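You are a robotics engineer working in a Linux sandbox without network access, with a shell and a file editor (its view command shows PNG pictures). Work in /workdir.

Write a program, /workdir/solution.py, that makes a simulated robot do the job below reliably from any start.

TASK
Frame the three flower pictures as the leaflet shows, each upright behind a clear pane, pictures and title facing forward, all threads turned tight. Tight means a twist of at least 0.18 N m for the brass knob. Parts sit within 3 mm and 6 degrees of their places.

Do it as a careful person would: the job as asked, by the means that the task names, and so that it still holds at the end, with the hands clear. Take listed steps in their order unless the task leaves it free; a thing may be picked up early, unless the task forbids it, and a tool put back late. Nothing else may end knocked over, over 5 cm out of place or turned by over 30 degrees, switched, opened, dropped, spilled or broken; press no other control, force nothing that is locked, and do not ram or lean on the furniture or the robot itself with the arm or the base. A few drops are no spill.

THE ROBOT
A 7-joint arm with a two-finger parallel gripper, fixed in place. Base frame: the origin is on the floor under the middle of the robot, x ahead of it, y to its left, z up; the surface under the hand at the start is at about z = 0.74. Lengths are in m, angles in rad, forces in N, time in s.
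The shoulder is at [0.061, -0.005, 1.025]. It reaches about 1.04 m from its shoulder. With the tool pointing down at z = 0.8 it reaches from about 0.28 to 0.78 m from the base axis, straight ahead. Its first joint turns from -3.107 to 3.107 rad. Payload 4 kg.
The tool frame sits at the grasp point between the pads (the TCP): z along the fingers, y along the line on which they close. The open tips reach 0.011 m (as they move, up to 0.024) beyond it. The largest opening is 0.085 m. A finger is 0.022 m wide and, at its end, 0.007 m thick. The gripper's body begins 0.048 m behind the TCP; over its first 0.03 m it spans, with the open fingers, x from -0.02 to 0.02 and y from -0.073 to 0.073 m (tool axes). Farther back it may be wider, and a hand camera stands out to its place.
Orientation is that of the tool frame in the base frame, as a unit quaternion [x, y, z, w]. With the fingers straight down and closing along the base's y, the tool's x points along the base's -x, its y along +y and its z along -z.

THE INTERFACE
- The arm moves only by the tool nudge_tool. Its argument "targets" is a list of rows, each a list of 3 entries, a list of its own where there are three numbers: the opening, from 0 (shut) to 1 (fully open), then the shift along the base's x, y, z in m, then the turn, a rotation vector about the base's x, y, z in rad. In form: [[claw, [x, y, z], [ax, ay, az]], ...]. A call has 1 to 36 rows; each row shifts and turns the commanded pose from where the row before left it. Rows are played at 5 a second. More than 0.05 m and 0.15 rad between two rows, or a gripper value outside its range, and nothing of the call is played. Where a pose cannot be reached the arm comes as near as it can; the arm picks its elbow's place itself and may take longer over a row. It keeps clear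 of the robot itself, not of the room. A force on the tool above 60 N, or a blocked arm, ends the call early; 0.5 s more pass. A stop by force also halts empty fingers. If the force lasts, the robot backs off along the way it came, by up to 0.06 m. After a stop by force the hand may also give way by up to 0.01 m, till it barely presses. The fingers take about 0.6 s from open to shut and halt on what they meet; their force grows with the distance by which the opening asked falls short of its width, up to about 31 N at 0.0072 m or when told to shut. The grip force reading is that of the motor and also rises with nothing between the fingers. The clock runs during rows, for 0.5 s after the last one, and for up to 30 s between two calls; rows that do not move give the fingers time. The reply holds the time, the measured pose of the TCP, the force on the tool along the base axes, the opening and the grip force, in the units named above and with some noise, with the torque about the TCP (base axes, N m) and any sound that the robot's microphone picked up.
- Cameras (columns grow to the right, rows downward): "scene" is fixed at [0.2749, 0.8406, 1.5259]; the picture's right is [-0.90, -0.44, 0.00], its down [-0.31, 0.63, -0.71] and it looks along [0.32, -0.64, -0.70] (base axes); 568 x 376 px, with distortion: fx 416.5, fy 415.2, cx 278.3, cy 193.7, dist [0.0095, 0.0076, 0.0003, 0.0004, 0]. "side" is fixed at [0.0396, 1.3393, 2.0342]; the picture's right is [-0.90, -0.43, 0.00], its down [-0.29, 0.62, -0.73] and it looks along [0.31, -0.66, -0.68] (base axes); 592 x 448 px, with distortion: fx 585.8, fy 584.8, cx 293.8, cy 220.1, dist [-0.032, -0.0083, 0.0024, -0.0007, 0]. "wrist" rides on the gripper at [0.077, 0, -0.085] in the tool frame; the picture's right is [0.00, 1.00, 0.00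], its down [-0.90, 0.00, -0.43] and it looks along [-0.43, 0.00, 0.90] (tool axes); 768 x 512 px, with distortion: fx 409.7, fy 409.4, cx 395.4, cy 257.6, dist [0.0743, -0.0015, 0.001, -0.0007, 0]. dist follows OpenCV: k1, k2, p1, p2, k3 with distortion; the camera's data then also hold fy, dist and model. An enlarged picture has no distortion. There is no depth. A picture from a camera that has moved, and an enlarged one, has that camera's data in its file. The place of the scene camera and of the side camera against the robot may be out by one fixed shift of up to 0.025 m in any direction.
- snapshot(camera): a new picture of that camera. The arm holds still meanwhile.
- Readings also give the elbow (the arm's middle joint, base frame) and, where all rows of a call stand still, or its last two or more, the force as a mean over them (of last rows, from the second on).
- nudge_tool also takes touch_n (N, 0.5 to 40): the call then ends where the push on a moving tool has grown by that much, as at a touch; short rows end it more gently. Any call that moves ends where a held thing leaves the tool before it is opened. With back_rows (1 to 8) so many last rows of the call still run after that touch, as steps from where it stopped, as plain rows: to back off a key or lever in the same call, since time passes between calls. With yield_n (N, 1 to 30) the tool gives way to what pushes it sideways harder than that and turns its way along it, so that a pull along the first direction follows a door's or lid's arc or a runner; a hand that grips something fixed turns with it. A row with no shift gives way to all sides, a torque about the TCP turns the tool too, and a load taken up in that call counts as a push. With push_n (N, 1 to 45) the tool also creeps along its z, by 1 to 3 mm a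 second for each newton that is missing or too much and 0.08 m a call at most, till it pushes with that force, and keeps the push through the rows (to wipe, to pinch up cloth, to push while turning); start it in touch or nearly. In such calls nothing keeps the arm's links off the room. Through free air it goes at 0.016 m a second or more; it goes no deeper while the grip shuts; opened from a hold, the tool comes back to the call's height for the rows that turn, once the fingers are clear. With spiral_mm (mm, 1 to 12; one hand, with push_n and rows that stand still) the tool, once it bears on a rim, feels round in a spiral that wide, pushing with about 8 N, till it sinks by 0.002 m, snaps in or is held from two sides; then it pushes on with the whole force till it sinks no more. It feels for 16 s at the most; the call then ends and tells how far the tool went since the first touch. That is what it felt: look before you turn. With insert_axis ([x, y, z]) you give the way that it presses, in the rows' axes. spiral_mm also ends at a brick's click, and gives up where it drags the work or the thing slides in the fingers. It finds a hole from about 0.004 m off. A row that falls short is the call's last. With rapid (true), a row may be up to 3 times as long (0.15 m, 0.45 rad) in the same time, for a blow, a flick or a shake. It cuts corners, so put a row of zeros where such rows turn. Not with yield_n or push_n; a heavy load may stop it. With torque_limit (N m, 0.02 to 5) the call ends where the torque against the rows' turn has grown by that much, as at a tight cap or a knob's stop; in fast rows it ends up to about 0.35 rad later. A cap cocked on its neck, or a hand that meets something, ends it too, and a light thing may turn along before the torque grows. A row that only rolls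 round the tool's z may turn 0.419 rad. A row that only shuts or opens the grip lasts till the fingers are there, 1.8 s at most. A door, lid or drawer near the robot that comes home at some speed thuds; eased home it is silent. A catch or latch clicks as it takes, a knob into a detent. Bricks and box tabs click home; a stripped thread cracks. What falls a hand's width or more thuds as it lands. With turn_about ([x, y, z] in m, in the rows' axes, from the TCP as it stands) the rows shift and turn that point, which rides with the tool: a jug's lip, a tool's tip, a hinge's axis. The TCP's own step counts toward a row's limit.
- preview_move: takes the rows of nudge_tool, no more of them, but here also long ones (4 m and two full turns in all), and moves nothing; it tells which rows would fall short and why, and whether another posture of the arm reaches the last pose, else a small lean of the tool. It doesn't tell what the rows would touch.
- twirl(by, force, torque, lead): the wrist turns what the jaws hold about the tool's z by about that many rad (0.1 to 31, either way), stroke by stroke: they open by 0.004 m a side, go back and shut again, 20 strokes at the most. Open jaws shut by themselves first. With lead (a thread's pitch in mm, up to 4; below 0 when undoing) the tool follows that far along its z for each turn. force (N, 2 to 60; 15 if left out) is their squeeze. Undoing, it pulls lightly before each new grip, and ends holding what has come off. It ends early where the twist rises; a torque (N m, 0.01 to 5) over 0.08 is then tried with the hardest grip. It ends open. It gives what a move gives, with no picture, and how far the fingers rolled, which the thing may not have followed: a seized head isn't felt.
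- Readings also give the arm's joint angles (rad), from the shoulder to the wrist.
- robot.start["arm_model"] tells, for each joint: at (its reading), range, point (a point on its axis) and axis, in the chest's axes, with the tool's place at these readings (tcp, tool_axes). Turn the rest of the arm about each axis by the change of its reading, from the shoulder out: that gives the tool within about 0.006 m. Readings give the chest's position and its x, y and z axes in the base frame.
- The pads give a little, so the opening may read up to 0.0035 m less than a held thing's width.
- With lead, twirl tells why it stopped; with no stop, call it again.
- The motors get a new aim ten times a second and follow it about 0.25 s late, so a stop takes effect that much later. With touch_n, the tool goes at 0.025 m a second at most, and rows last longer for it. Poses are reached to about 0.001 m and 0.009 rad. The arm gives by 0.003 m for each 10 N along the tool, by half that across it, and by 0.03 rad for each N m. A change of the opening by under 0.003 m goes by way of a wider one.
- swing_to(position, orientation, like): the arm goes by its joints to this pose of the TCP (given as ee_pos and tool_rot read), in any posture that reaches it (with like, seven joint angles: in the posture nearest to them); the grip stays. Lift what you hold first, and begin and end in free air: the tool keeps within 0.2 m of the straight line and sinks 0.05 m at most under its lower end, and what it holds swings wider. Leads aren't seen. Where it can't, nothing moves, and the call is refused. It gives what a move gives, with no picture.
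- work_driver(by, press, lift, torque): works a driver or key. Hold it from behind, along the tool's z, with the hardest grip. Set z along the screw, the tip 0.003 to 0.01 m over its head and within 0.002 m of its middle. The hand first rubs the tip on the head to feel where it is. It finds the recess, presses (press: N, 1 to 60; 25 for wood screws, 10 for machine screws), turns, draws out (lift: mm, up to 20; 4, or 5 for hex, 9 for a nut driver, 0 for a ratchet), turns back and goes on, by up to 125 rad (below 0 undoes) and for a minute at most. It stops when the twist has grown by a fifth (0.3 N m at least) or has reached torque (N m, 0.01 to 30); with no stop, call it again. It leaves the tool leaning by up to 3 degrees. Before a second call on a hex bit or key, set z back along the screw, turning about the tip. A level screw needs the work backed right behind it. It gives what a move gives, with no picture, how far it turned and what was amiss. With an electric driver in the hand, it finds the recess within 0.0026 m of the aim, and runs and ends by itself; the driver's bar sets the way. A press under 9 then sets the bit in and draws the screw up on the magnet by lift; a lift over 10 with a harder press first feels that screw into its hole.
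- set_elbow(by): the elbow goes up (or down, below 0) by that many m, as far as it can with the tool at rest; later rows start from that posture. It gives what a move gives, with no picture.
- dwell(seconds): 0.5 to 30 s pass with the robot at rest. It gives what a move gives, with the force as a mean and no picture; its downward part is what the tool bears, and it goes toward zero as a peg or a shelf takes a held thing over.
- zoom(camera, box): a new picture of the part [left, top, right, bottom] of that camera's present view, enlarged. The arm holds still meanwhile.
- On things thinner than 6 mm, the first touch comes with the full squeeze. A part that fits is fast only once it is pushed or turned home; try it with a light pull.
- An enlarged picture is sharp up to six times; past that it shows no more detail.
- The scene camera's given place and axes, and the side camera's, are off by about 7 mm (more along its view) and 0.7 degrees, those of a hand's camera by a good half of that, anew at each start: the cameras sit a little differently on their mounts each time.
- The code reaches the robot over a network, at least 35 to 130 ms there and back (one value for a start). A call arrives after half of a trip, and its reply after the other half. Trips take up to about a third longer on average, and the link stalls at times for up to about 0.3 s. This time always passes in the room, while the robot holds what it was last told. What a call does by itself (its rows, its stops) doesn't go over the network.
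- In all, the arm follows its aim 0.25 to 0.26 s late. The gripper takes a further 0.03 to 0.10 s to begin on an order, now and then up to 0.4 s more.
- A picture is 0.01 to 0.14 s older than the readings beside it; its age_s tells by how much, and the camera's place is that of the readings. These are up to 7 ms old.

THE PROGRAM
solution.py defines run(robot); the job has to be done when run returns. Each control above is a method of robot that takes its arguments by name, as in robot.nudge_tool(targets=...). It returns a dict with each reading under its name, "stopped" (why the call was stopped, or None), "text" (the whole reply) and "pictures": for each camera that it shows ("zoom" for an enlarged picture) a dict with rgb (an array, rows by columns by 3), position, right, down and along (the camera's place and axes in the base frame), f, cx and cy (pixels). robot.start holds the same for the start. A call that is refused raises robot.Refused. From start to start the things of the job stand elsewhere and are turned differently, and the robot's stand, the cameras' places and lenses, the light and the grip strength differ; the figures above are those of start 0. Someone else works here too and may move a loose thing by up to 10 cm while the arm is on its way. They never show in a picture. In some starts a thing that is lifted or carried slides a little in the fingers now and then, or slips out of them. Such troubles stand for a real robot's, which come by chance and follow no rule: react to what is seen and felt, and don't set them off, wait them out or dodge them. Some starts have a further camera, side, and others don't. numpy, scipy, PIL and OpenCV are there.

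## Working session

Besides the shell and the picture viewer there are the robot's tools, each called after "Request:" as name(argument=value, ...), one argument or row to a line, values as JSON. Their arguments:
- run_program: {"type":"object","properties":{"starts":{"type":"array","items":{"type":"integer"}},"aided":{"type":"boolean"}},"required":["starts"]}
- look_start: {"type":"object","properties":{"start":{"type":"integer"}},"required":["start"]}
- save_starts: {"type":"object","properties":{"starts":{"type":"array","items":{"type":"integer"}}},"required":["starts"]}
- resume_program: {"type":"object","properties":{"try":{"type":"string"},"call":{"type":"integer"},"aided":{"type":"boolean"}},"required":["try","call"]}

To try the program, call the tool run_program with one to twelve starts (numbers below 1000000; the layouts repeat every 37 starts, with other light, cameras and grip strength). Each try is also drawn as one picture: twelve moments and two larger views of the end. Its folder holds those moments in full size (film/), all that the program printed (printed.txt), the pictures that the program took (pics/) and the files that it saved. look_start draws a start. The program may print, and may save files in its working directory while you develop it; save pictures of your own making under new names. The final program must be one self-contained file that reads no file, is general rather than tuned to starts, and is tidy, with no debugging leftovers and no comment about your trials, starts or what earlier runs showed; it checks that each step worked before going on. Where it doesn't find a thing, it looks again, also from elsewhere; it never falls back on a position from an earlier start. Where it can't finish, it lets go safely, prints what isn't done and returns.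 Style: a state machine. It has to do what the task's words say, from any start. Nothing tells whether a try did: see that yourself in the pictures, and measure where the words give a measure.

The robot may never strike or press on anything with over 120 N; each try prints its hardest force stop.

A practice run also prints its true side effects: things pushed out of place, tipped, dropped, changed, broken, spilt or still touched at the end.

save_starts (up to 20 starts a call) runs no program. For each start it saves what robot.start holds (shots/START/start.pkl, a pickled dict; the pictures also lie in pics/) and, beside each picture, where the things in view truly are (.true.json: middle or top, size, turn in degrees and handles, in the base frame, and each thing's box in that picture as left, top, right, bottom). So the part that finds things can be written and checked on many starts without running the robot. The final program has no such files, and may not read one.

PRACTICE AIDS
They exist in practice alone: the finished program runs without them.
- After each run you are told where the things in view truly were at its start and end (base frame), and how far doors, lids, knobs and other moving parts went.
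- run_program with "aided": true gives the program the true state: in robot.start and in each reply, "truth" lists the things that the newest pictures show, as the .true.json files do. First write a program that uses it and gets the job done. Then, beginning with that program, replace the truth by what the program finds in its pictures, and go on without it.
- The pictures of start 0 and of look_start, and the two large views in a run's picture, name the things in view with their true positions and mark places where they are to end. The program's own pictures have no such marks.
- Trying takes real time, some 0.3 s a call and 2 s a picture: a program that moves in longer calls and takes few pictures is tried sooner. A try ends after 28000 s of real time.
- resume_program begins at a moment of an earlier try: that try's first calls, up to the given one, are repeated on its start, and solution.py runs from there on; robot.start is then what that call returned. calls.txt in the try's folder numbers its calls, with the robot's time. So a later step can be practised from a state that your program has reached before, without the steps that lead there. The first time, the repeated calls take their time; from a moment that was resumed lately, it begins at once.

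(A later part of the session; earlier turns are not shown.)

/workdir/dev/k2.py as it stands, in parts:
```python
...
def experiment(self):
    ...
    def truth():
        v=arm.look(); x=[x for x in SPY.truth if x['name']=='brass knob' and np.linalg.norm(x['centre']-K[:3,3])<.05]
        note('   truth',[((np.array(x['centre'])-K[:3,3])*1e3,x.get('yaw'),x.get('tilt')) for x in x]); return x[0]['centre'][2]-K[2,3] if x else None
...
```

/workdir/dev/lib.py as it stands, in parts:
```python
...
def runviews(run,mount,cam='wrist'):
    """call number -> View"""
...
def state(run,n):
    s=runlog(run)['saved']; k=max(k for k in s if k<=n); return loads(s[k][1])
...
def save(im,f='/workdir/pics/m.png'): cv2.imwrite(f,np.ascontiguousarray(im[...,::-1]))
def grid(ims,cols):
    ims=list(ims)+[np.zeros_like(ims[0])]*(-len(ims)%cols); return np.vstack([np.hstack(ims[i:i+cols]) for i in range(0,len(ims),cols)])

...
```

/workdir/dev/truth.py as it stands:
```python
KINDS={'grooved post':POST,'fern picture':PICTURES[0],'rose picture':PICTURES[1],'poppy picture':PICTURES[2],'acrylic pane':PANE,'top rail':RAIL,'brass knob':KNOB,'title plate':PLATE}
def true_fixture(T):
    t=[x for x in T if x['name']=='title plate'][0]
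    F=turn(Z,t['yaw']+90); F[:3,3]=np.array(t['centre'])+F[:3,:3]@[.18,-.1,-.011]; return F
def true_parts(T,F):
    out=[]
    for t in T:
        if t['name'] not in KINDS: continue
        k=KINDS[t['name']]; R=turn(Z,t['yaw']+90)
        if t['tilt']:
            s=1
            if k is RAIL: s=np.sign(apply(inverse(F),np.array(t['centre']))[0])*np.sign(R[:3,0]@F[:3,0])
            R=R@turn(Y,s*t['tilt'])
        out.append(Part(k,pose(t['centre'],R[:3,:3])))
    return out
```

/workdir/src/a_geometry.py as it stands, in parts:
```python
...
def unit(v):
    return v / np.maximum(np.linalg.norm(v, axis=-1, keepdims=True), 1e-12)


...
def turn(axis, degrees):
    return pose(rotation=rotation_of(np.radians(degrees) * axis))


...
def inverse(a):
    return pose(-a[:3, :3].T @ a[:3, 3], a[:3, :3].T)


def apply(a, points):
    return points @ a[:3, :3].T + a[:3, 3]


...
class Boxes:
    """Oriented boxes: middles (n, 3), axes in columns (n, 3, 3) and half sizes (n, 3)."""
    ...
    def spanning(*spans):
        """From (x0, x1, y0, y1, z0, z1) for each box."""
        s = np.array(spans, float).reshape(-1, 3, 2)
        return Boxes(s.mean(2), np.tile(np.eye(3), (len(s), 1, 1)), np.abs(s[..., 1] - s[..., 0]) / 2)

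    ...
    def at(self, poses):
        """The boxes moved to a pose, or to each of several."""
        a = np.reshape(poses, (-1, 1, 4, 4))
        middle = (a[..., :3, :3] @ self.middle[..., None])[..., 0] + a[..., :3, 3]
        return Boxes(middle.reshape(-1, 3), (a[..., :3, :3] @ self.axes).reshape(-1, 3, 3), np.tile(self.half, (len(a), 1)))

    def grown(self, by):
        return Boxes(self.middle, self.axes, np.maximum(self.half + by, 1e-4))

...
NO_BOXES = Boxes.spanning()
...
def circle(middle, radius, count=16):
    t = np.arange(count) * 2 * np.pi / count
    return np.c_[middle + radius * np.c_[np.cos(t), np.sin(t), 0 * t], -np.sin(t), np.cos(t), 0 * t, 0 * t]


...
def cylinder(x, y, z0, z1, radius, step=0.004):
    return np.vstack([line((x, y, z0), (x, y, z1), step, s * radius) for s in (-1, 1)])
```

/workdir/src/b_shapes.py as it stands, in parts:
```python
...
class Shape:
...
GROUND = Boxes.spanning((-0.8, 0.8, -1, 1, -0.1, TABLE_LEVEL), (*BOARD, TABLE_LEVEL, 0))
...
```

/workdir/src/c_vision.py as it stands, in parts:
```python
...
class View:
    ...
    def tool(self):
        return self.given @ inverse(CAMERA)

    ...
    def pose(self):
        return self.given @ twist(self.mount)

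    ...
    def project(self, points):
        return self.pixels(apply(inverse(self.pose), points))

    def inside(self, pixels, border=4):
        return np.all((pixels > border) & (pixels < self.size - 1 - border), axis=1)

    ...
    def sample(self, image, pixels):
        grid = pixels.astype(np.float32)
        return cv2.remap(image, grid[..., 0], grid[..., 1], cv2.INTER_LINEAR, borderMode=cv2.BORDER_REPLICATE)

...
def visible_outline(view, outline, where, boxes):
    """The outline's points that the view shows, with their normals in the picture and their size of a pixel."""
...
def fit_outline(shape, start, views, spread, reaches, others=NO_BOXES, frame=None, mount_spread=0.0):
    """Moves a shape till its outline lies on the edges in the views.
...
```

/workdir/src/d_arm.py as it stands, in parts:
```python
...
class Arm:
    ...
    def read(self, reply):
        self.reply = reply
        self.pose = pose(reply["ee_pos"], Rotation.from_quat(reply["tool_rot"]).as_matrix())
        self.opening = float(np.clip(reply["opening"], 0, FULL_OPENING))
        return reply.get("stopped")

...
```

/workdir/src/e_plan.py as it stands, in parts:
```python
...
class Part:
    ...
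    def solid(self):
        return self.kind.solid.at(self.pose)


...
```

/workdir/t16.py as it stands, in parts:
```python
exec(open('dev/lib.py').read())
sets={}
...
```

View /workdir/pics/m.png

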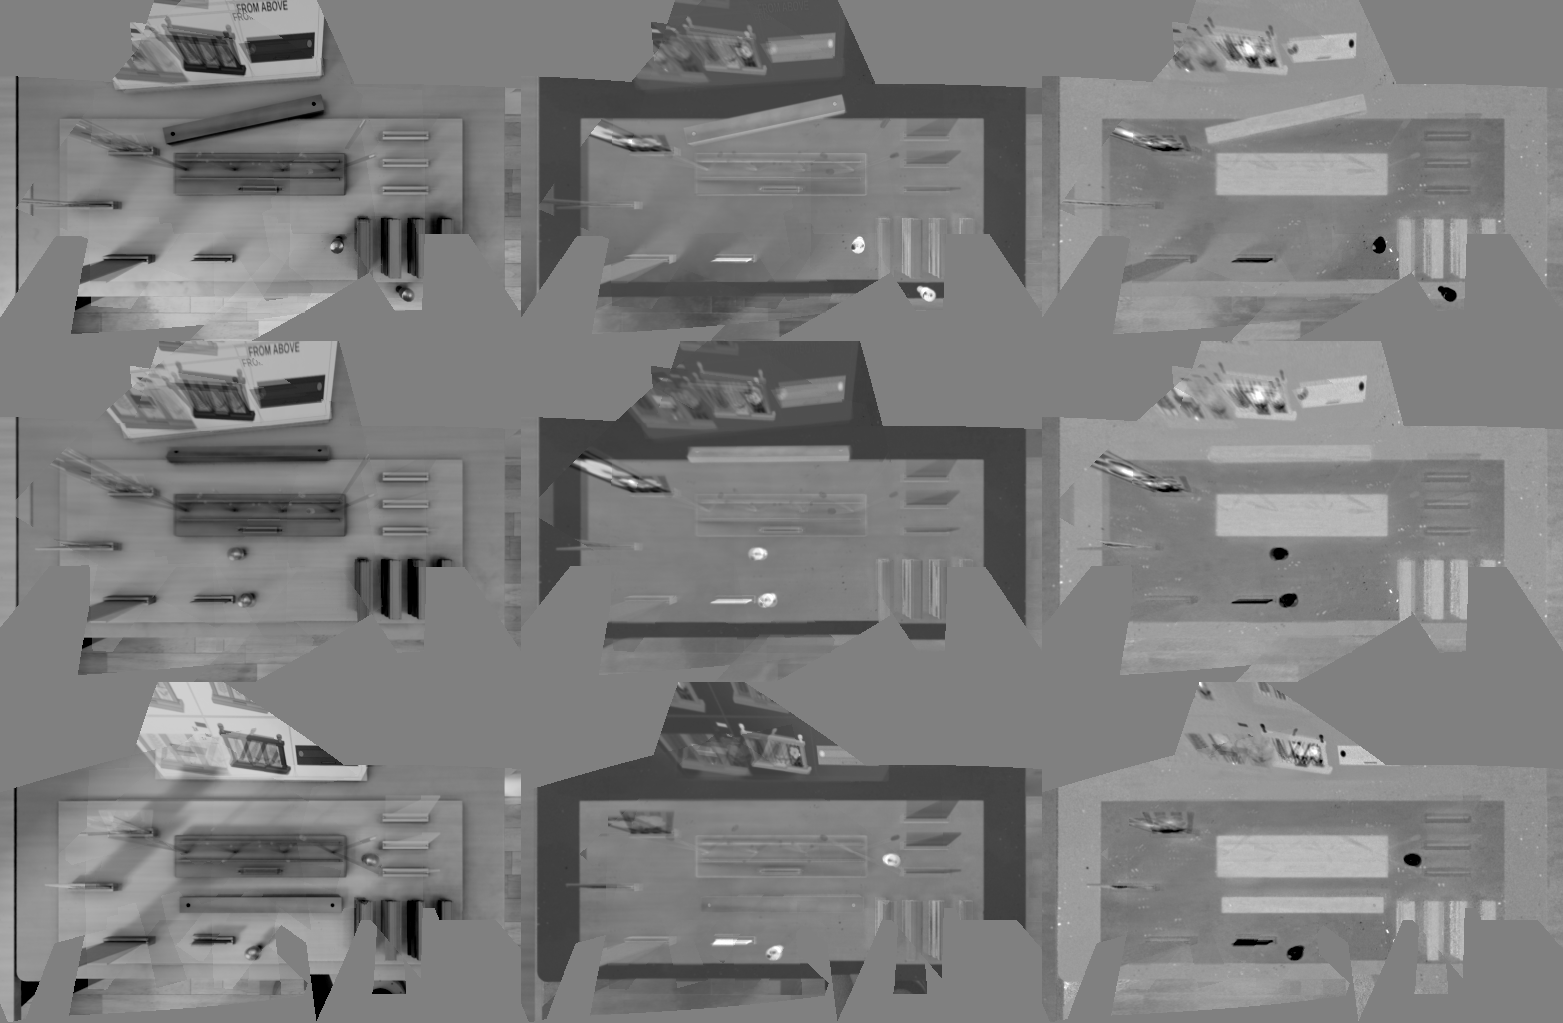

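```bash
cd /workdir && python - <<'EOF'
import cv2,numpy as np
a=cv2.imread('runs/008_start0/pics/033_wrist.png'); b=cv2.imread('runs/008_start0/pics/085_wrist.png')
c=cv2.imread('runs/008_start0/pics/306_wrist.png'); d=cv2.imread('runs/008_start0/pics/000_side.png'); d=cv2.resize(d[0:256,0:384],None,fx=2,fy=2,interpolation=cv2.INTER_CUBIC)
cv2.imwrite('pics/m.png',np.vstack([np.hstack([a,b]),np.hstack([c,d])]))
EOF
ls runs/011_start0/pics | grep png | tr '\n' ' '
```

```text
000_scene.png 000_side.png 000_wrist.png 004_wrist.png 007_wrist.png 011_wrist.png 014_wrist.png 018_wrist.png 022_wrist.png 028_wrist.png 033_wrist.png 042_wrist.png 046_wrist.png 052_wrist.png 059_wrist.png 066_wrist.png 070_wrist.png 076_wrist.png 081_wrist.png 090_wrist.png 094_wrist.png 100_wrist.png 104_wrist.png 111_wrist.png 115_wrist.png 120_wrist.png 125_wrist.png 134_wrist.png 137_wrist.png 143_wrist.png 148_wrist.png 152_wrist.png 154_wrist.png 160_wrist.png 168_wrist.png 174_wrist.png 184_wrist.png 204_wrist.png 223_wrist.png 242_wrist.png 261_wrist.png 280_wrist.png 298_wrist.png 316_wrist.png 320_wrist.png 325_wrist.png 329_wrist.png 336_wrist.png 339_wrist.png 344_wrist.png 348_wrist.png 352_wrist.png 355_wrist.png 358_wrist.png 361_wrist.png 364_wrist.png 366_wrist.png 370_wrist.png 375_wrist.png 379_wrist.png 385_wrist.png 
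```

View /workdir/pics/m.png

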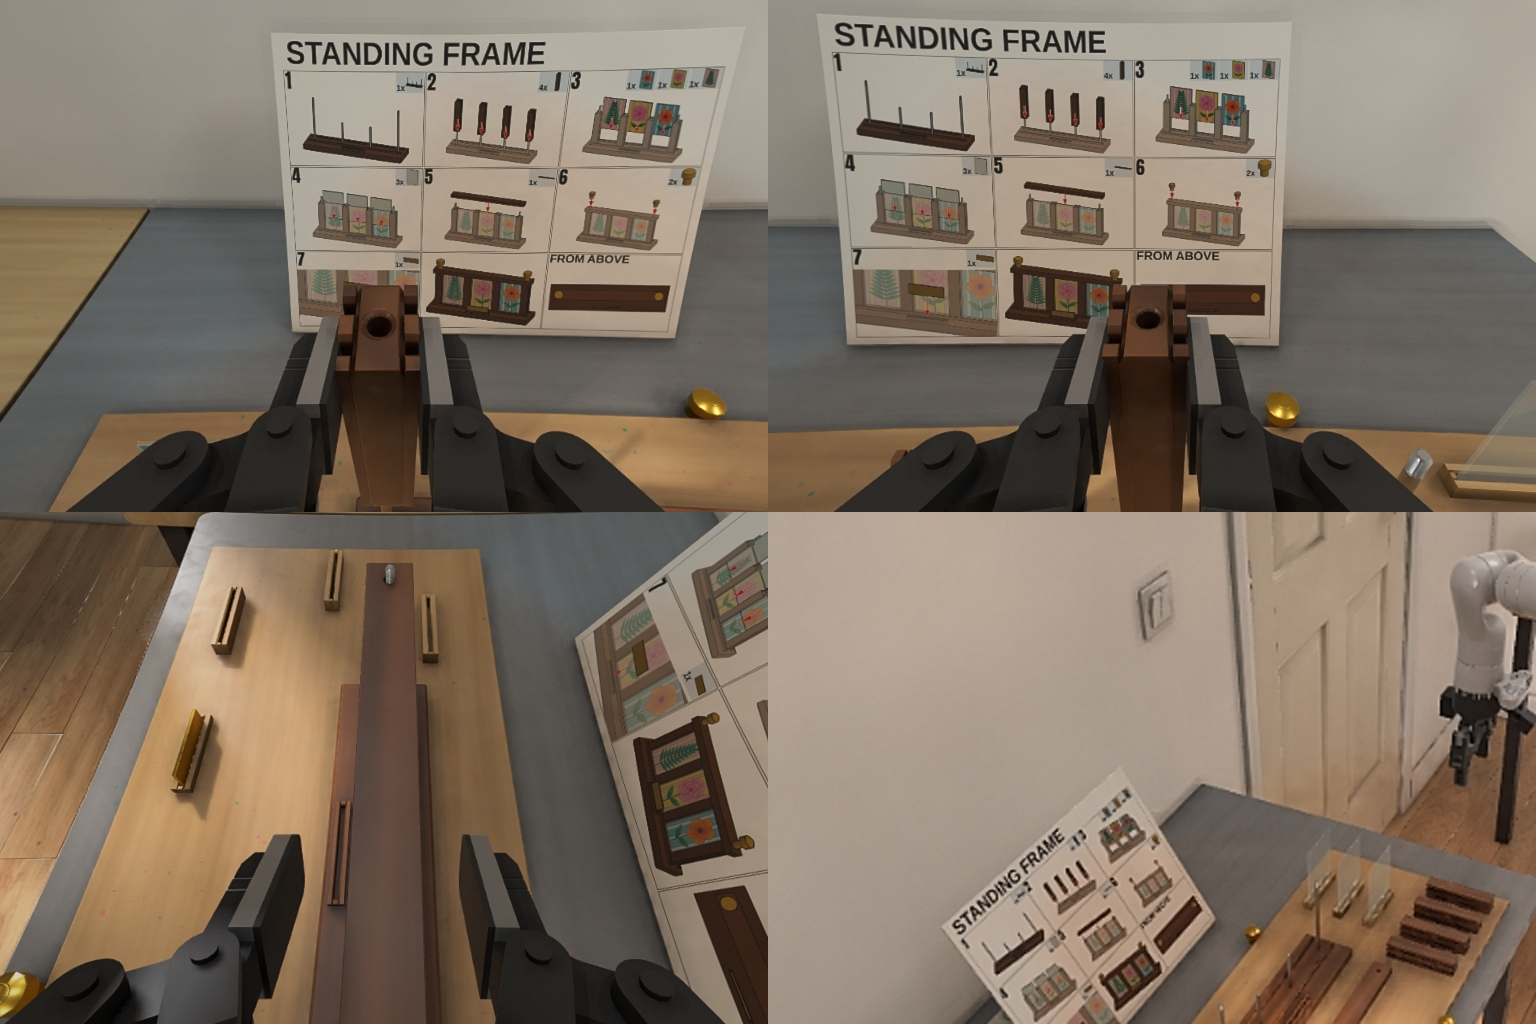

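```bash
cd /workdir && cat > t17.py <<'EOF'
exec(open('dev/lib.py').read())
from scipy.optimize import least_squares
st=state('008_start0',16); F=st['fixture']; V=runviews('008_start0',st['arm'].mount); a,b=V[27],V[68]
for pa,pb in (((271,33),(49,14)),((745,26),(523,21)),((293,330),(79,344)),((675,337),(511,345))):
    r=least_squares(lambda p: np.r_[a.project(p[None])[0]-pa,b.project(p[None])[0]-pb],apply(F,np.array([.3,0,.1]))); print(apply(inverse(F),r.x),r.fun)
ims=[]
for run,n in (('011_start0',None),):
    st=state(run,16); V=runviews(run,st['arm'].mount)
    for n,v in V.items():
        for x in v.truth or []:
            if x['name']=='brass knob':
                c=np.array(x['centre']); d=c-v.eye; el=np.degrees(np.arccos(-unit(d)[2])); p=v.project(c[None])[0]
                if v.inside(p[None],40)[0] and np.linalg.norm(d)<.33 and (el>35 or x['tilt'] or n in(278,293)):
                    s=410*.025/(d@v.pose[:3,2]); M=np.array([[s/150,0,p[0]-s],[0,s/150,p[1]-s]]); im=cv2.warpAffine(v.rgb,M,(300,300),flags=cv2.INTER_CUBIC|cv2.WARP_INVERSE_MAP)
                    cv2.putText(im,f"{n} el{el:.0f} d{np.linalg.norm(d):.2f} t{x['tilt']}",(3,15),0,.5,(0,255,0)); ims.append(im)
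save(grid(ims[:15],5))
EOF
python t17.py
```

```text
[0.352 0.255 0.253] [ 0.005 -0.01  -0.005  0.01 ]
[ 0.349 -0.164  0.255] [-0.085  0.158  0.097 -0.19 ]
[ 0.202  0.255 -0.004] [-0.253  0.839  0.195 -0.677]
[ 0.2   -0.164 -0.005] [-0.161  0.424  0.149 -0.382]
```

View /workdir/pics/m.png

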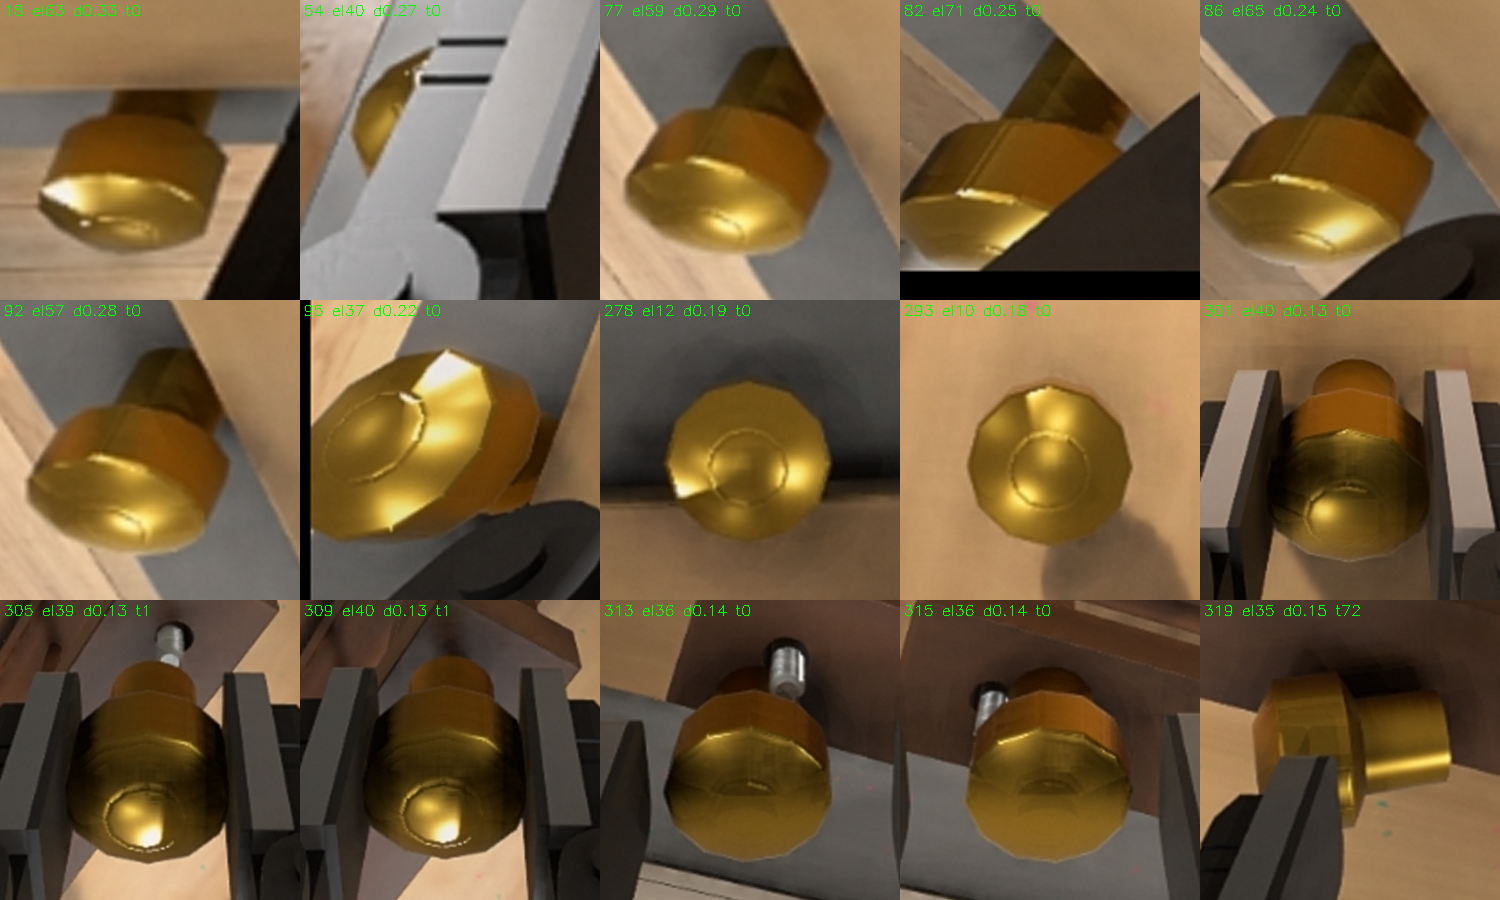

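```bash
cd /workdir && cat > t18.py <<'EOF'
exec(open('dev/lib.py').read())
st=state('011_start0',16); V=runviews('011_start0',st['arm'].mount)
def knob(z0=.002,z1=.012,rn=.008,r=.0128,rt=.006):
    return Shape(np.vstack([circle(z1*Z,r,24),circle(z0*Z,r,24),circle(.015*Z,rt,12),circle(-.015*Z,rn,16),cylinder(0,0,z0,z1,r,.003),cylinder(0,0,-.015,-.002,rn,.003)]),
      sum((Boxes.spanning((-r*.9,r*.9,-r*.37,r*.37,z0,z1),(-rn*.9,rn*.9,-rn*.37,rn*.37,-.015,z0)).at(turn(Z,a)) for a in (0,45,90,135)),NO_BOXES))
K=knob(); ims=[]
grp=[77,82,86,92,95,18]
c=[np.array(x['centre']) for x in V[77].truth if x['name']=='brass knob' and x['centre'][0]<.5][0]
board=GROUND.at(st['fixture'])[1:]
P,sh=fit_outline(K,pose(c),[V[n] for n in grp],[.002,.002,.001,0,0,0],[.002,.001,.001],board); print(P[:3,3],sh)
for name,vals in (('z0',[0,.001,.0015,.002,.003,.004]),('z1',[.01,.011,.0115,.012,.013]),('rn',[.007,.0075,.008,.0085]),('r',[.0125,.0128,.013])):
    print(name,[(v,round(fit_outline(knob(**{name:v}),P,[V[n] for n in grp],[.001,.001,.0001,0,0,0],[.001,.001],board)[1],2)) for v in vals])
def crop(v,P):
    d=P[:3,3]-v.eye; p=v.project(P[None,:3,3])[0]; s=410*.025/(d@v.pose[:3,2]); M=np.array([[s/190,0,p[0]-s],[0,s/190,p[1]-s]]); im=cv2.warpAffine(v.rgb,M,(380,380),flags=cv2.INTER_CUBIC|cv2.WARP_INVERSE_MAP)
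    for u in visible_outline(v,K.outline,P,v.hand+K.solid.grown(-.0004).at(P))[1]: cv2.circle(im,tuple(((u-p+s)*190/s).round().astype(int)),2,(0,255,255),-1)
    return im
ims=[crop(V[n],P) for n in (77,86,92,95)]
for n in (278,301,313,315):
    c=[np.array(x['centre']) for x in V[n].truth if x['name']=='brass knob' and x['centre'][1]<.35][0]
    Q,sh=fit_outline(K,pose(c),[V[n]],[.002,.002,.0003,0,0,0],[.002,.001,.001]); print(n,c,Q[:3,3]-c,sh); ims.append(crop(V[n],Q))
save(grid(ims,4))
EOF
python t18.py
```

```text
[0.423 0.187 0.755] 0.7333333333333333
z0 [(0, 0.54), (0.001, 0.62), (0.0015, 0.73), (0.002, 0.76), (0.003, 0.78), (0.004, 0.56)]
z1 [(0.01, 0.73), (0.011, 0.84), (0.0115, 0.86), (0.012, 0.76), (0.013, 0.75)]
rn [(0.007, 0.77), (0.0075, 0.85), (0.008, 0.76), (0.0085, 0.65)]
r [(0.0125, 0.79), (0.0128, 0.76), (0.013, 0.77)]
278 [0.784 0.13  0.755] [ 0. -0. -0.] 0.7719298245614035
301 [0.558 0.295 0.767] [-0.  0. -0.] 0.8
313 [0.67  0.131 0.915] [ 0.  0. -0.] 0.7246376811594203
315 [0.657 0.144 0.915] [ 0.  0. -0.] 0.7014925373134329
```

View /workdir/pics/m.png

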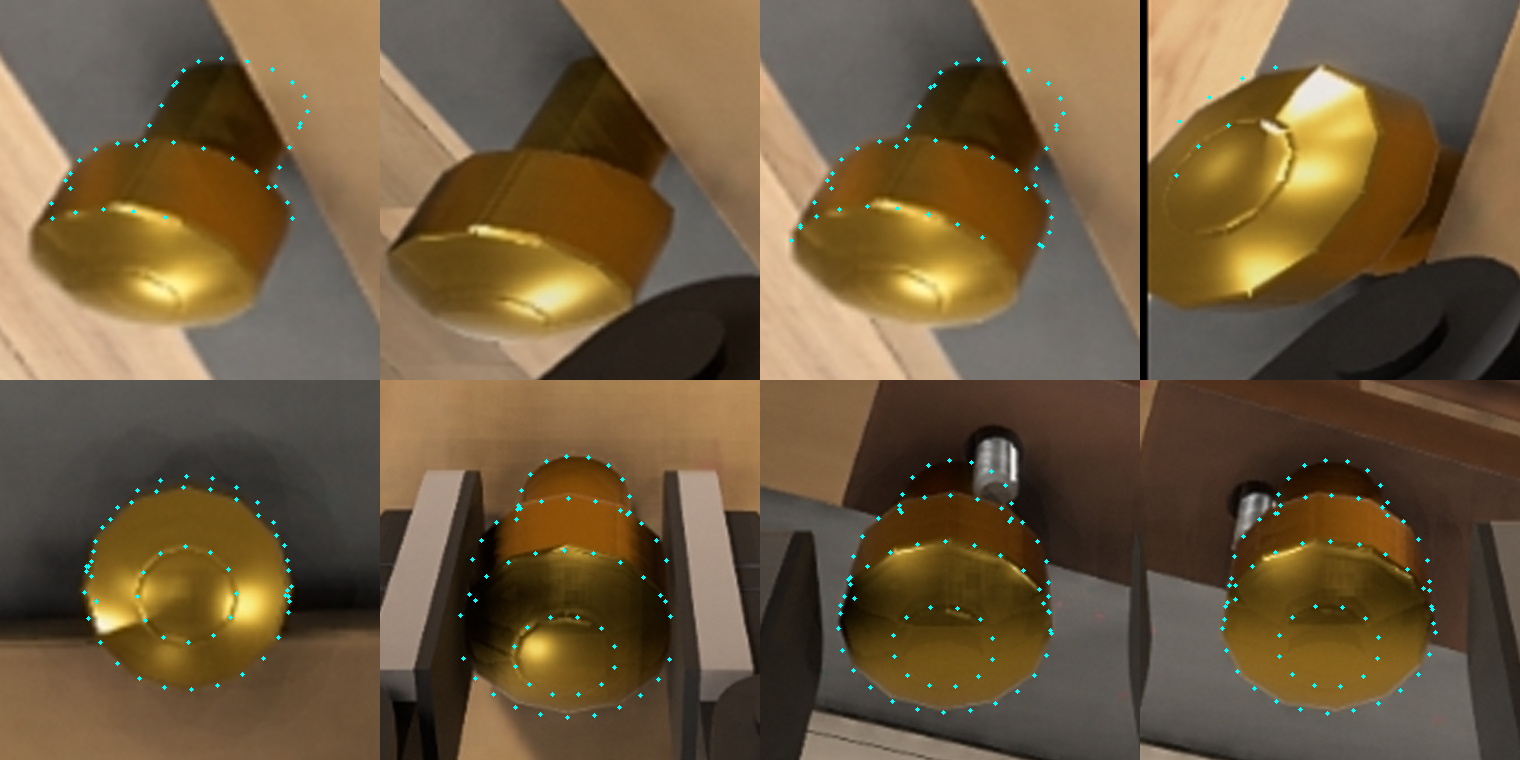

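```bash
cd /workdir
cat > t19.py <<'EOF'
exec(open('dev/lib.py').read())
st=state('008_start0',16); V=runviews('008_start0',st['arm'].mount); ims=[]
for n in (118,137,156,127,146,165):
    S=state('008_start0',n); t=S['transfer']; v=V[n]
    P=t.part.pose if S['held'] is None else v.tool@S['held']
    y,z=np.meshgrid(np.linspace(.0405,-.0405,162),np.linspace(.056,-.056,224)); pts=apply(P,np.stack([0*y-.0015,y,z],-1))
    px=v.project(pts.reshape(-1,3)).reshape(224,162,2); ims.append(v.sample(v.rgb,px))
    T=v.sample(v.log,px)@TINTS; g=cv2.resize(T,(3,4),interpolation=cv2.INTER_AREA); print(t.part.kind.name,n,'warm',g[...,1].round(1).tolist(),'purple',g[...,2].round(1).tolist())
save(cv2.resize(grid(ims,6),None,fx=1.5,fy=1.5))
EOF
python t19.py
```

```text
fern 118 warm [[0.4000000059604645, 0.10000000149011612, 0.5], [0.4000000059604645, -0.10000000149011612, 0.4000000059604645], [0.30000001192092896, -0.0, 0.30000001192092896], [0.4000000059604645, 0.30000001192092896, 0.5]] purple [[0.20000000298023224, -0.4000000059604645, 0.20000000298023224], [0.0, -0.699999988079071, 0.0], [-0.10000000149011612, -0.6000000238418579, -0.20000000298023224], [-0.10000000149011612, -0.20000000298023224, -0.10000000149011612]]
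rose 137 warm [[0.699999988079071, 0.5, 0.800000011920929], [0.699999988079071, 0.4000000059604645, 0.699999988079071], [0.800000011920929, 0.5, 0.6000000238418579], [0.800000011920929, 0.6000000238418579, 0.800000011920929]] purple [[-0.30000001192092896, 0.0, -0.30000001192092896], [0.0, 0.800000011920929, -0.0], [-0.4000000059604645, -0.10000000149011612, -0.5], [-0.4000000059604645, -0.5, -0.30000001192092896]]
poppy 156 warm [[-0.0, 0.6000000238418579, -0.0], [0.699999988079071, 1.600000023841858, 0.699999988079071], [-0.10000000149011612, 0.6000000238418579, -0.0], [0.20000000298023224, 0.10000000149011612, 0.10000000149011612]] purple [[-0.30000001192092896, -0.30000001192092896, -0.30000001192092896], [-0.30000001192092896, 0.30000001192092896, -0.4000000059604645], [-0.4000000059604645, -0.4000000059604645, -0.5], [-0.20000000298023224, -0.4000000059604645, -0.20000000298023224]]
fern 127 warm [[0.4000000059604645, -0.0, 0.4000000059604645], [0.4000000059604645, -0.10000000149011612, 0.4000000059604645], [0.30000001192092896, -0.0, 0.20000000298023224], [0.4000000059604645, 0.30000001192092896, 0.4000000059604645]] purple [[0.20000000298023224, -0.5, 0.20000000298023224], [0.0, -0.699999988079071, 0.0], [-0.10000000149011612, -0.5, -0.10000000149011612], [0.10000000149011612, -0.0, 0.10000000149011612]]
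rose 146 warm [[0.8999999761581421, 0.800000011920929, 0.8999999761581421], [0.800000011920929, 0.6000000238418579, 0.800000011920929], [0.8999999761581421, 0.6000000238418579, 0.8999999761581421], [0.8999999761581421, 0.699999988079071, 0.8999999761581421]] purple [[-0.30000001192092896, 0.10000000149011612, -0.30000001192092896], [0.10000000149011612, 0.8999999761581421, -0.0], [-0.5, -0.10000000149011612, -0.5], [-0.5, -0.6000000238418579, -0.4000000059604645]]
poppy 165 warm [[0.0, 0.699999988079071, -0.0], [0.699999988079071, 1.5, 0.5], [-0.20000000298023224, 0.5, -0.20000000298023224], [-0.20000000298023224, -0.30000001192092896, -0.30000001192092896]] purple [[-0.30000001192092896, -0.30000001192092896, -0.30000001192092896], [-0.30000001192092896, 0.4000000059604645, -0.30000001192092896], [-0.4000000059604645, -0.4000000059604645, -0.4000000059604645], [-0.30000001192092896, -0.5, -0.30000001192092896]]
```

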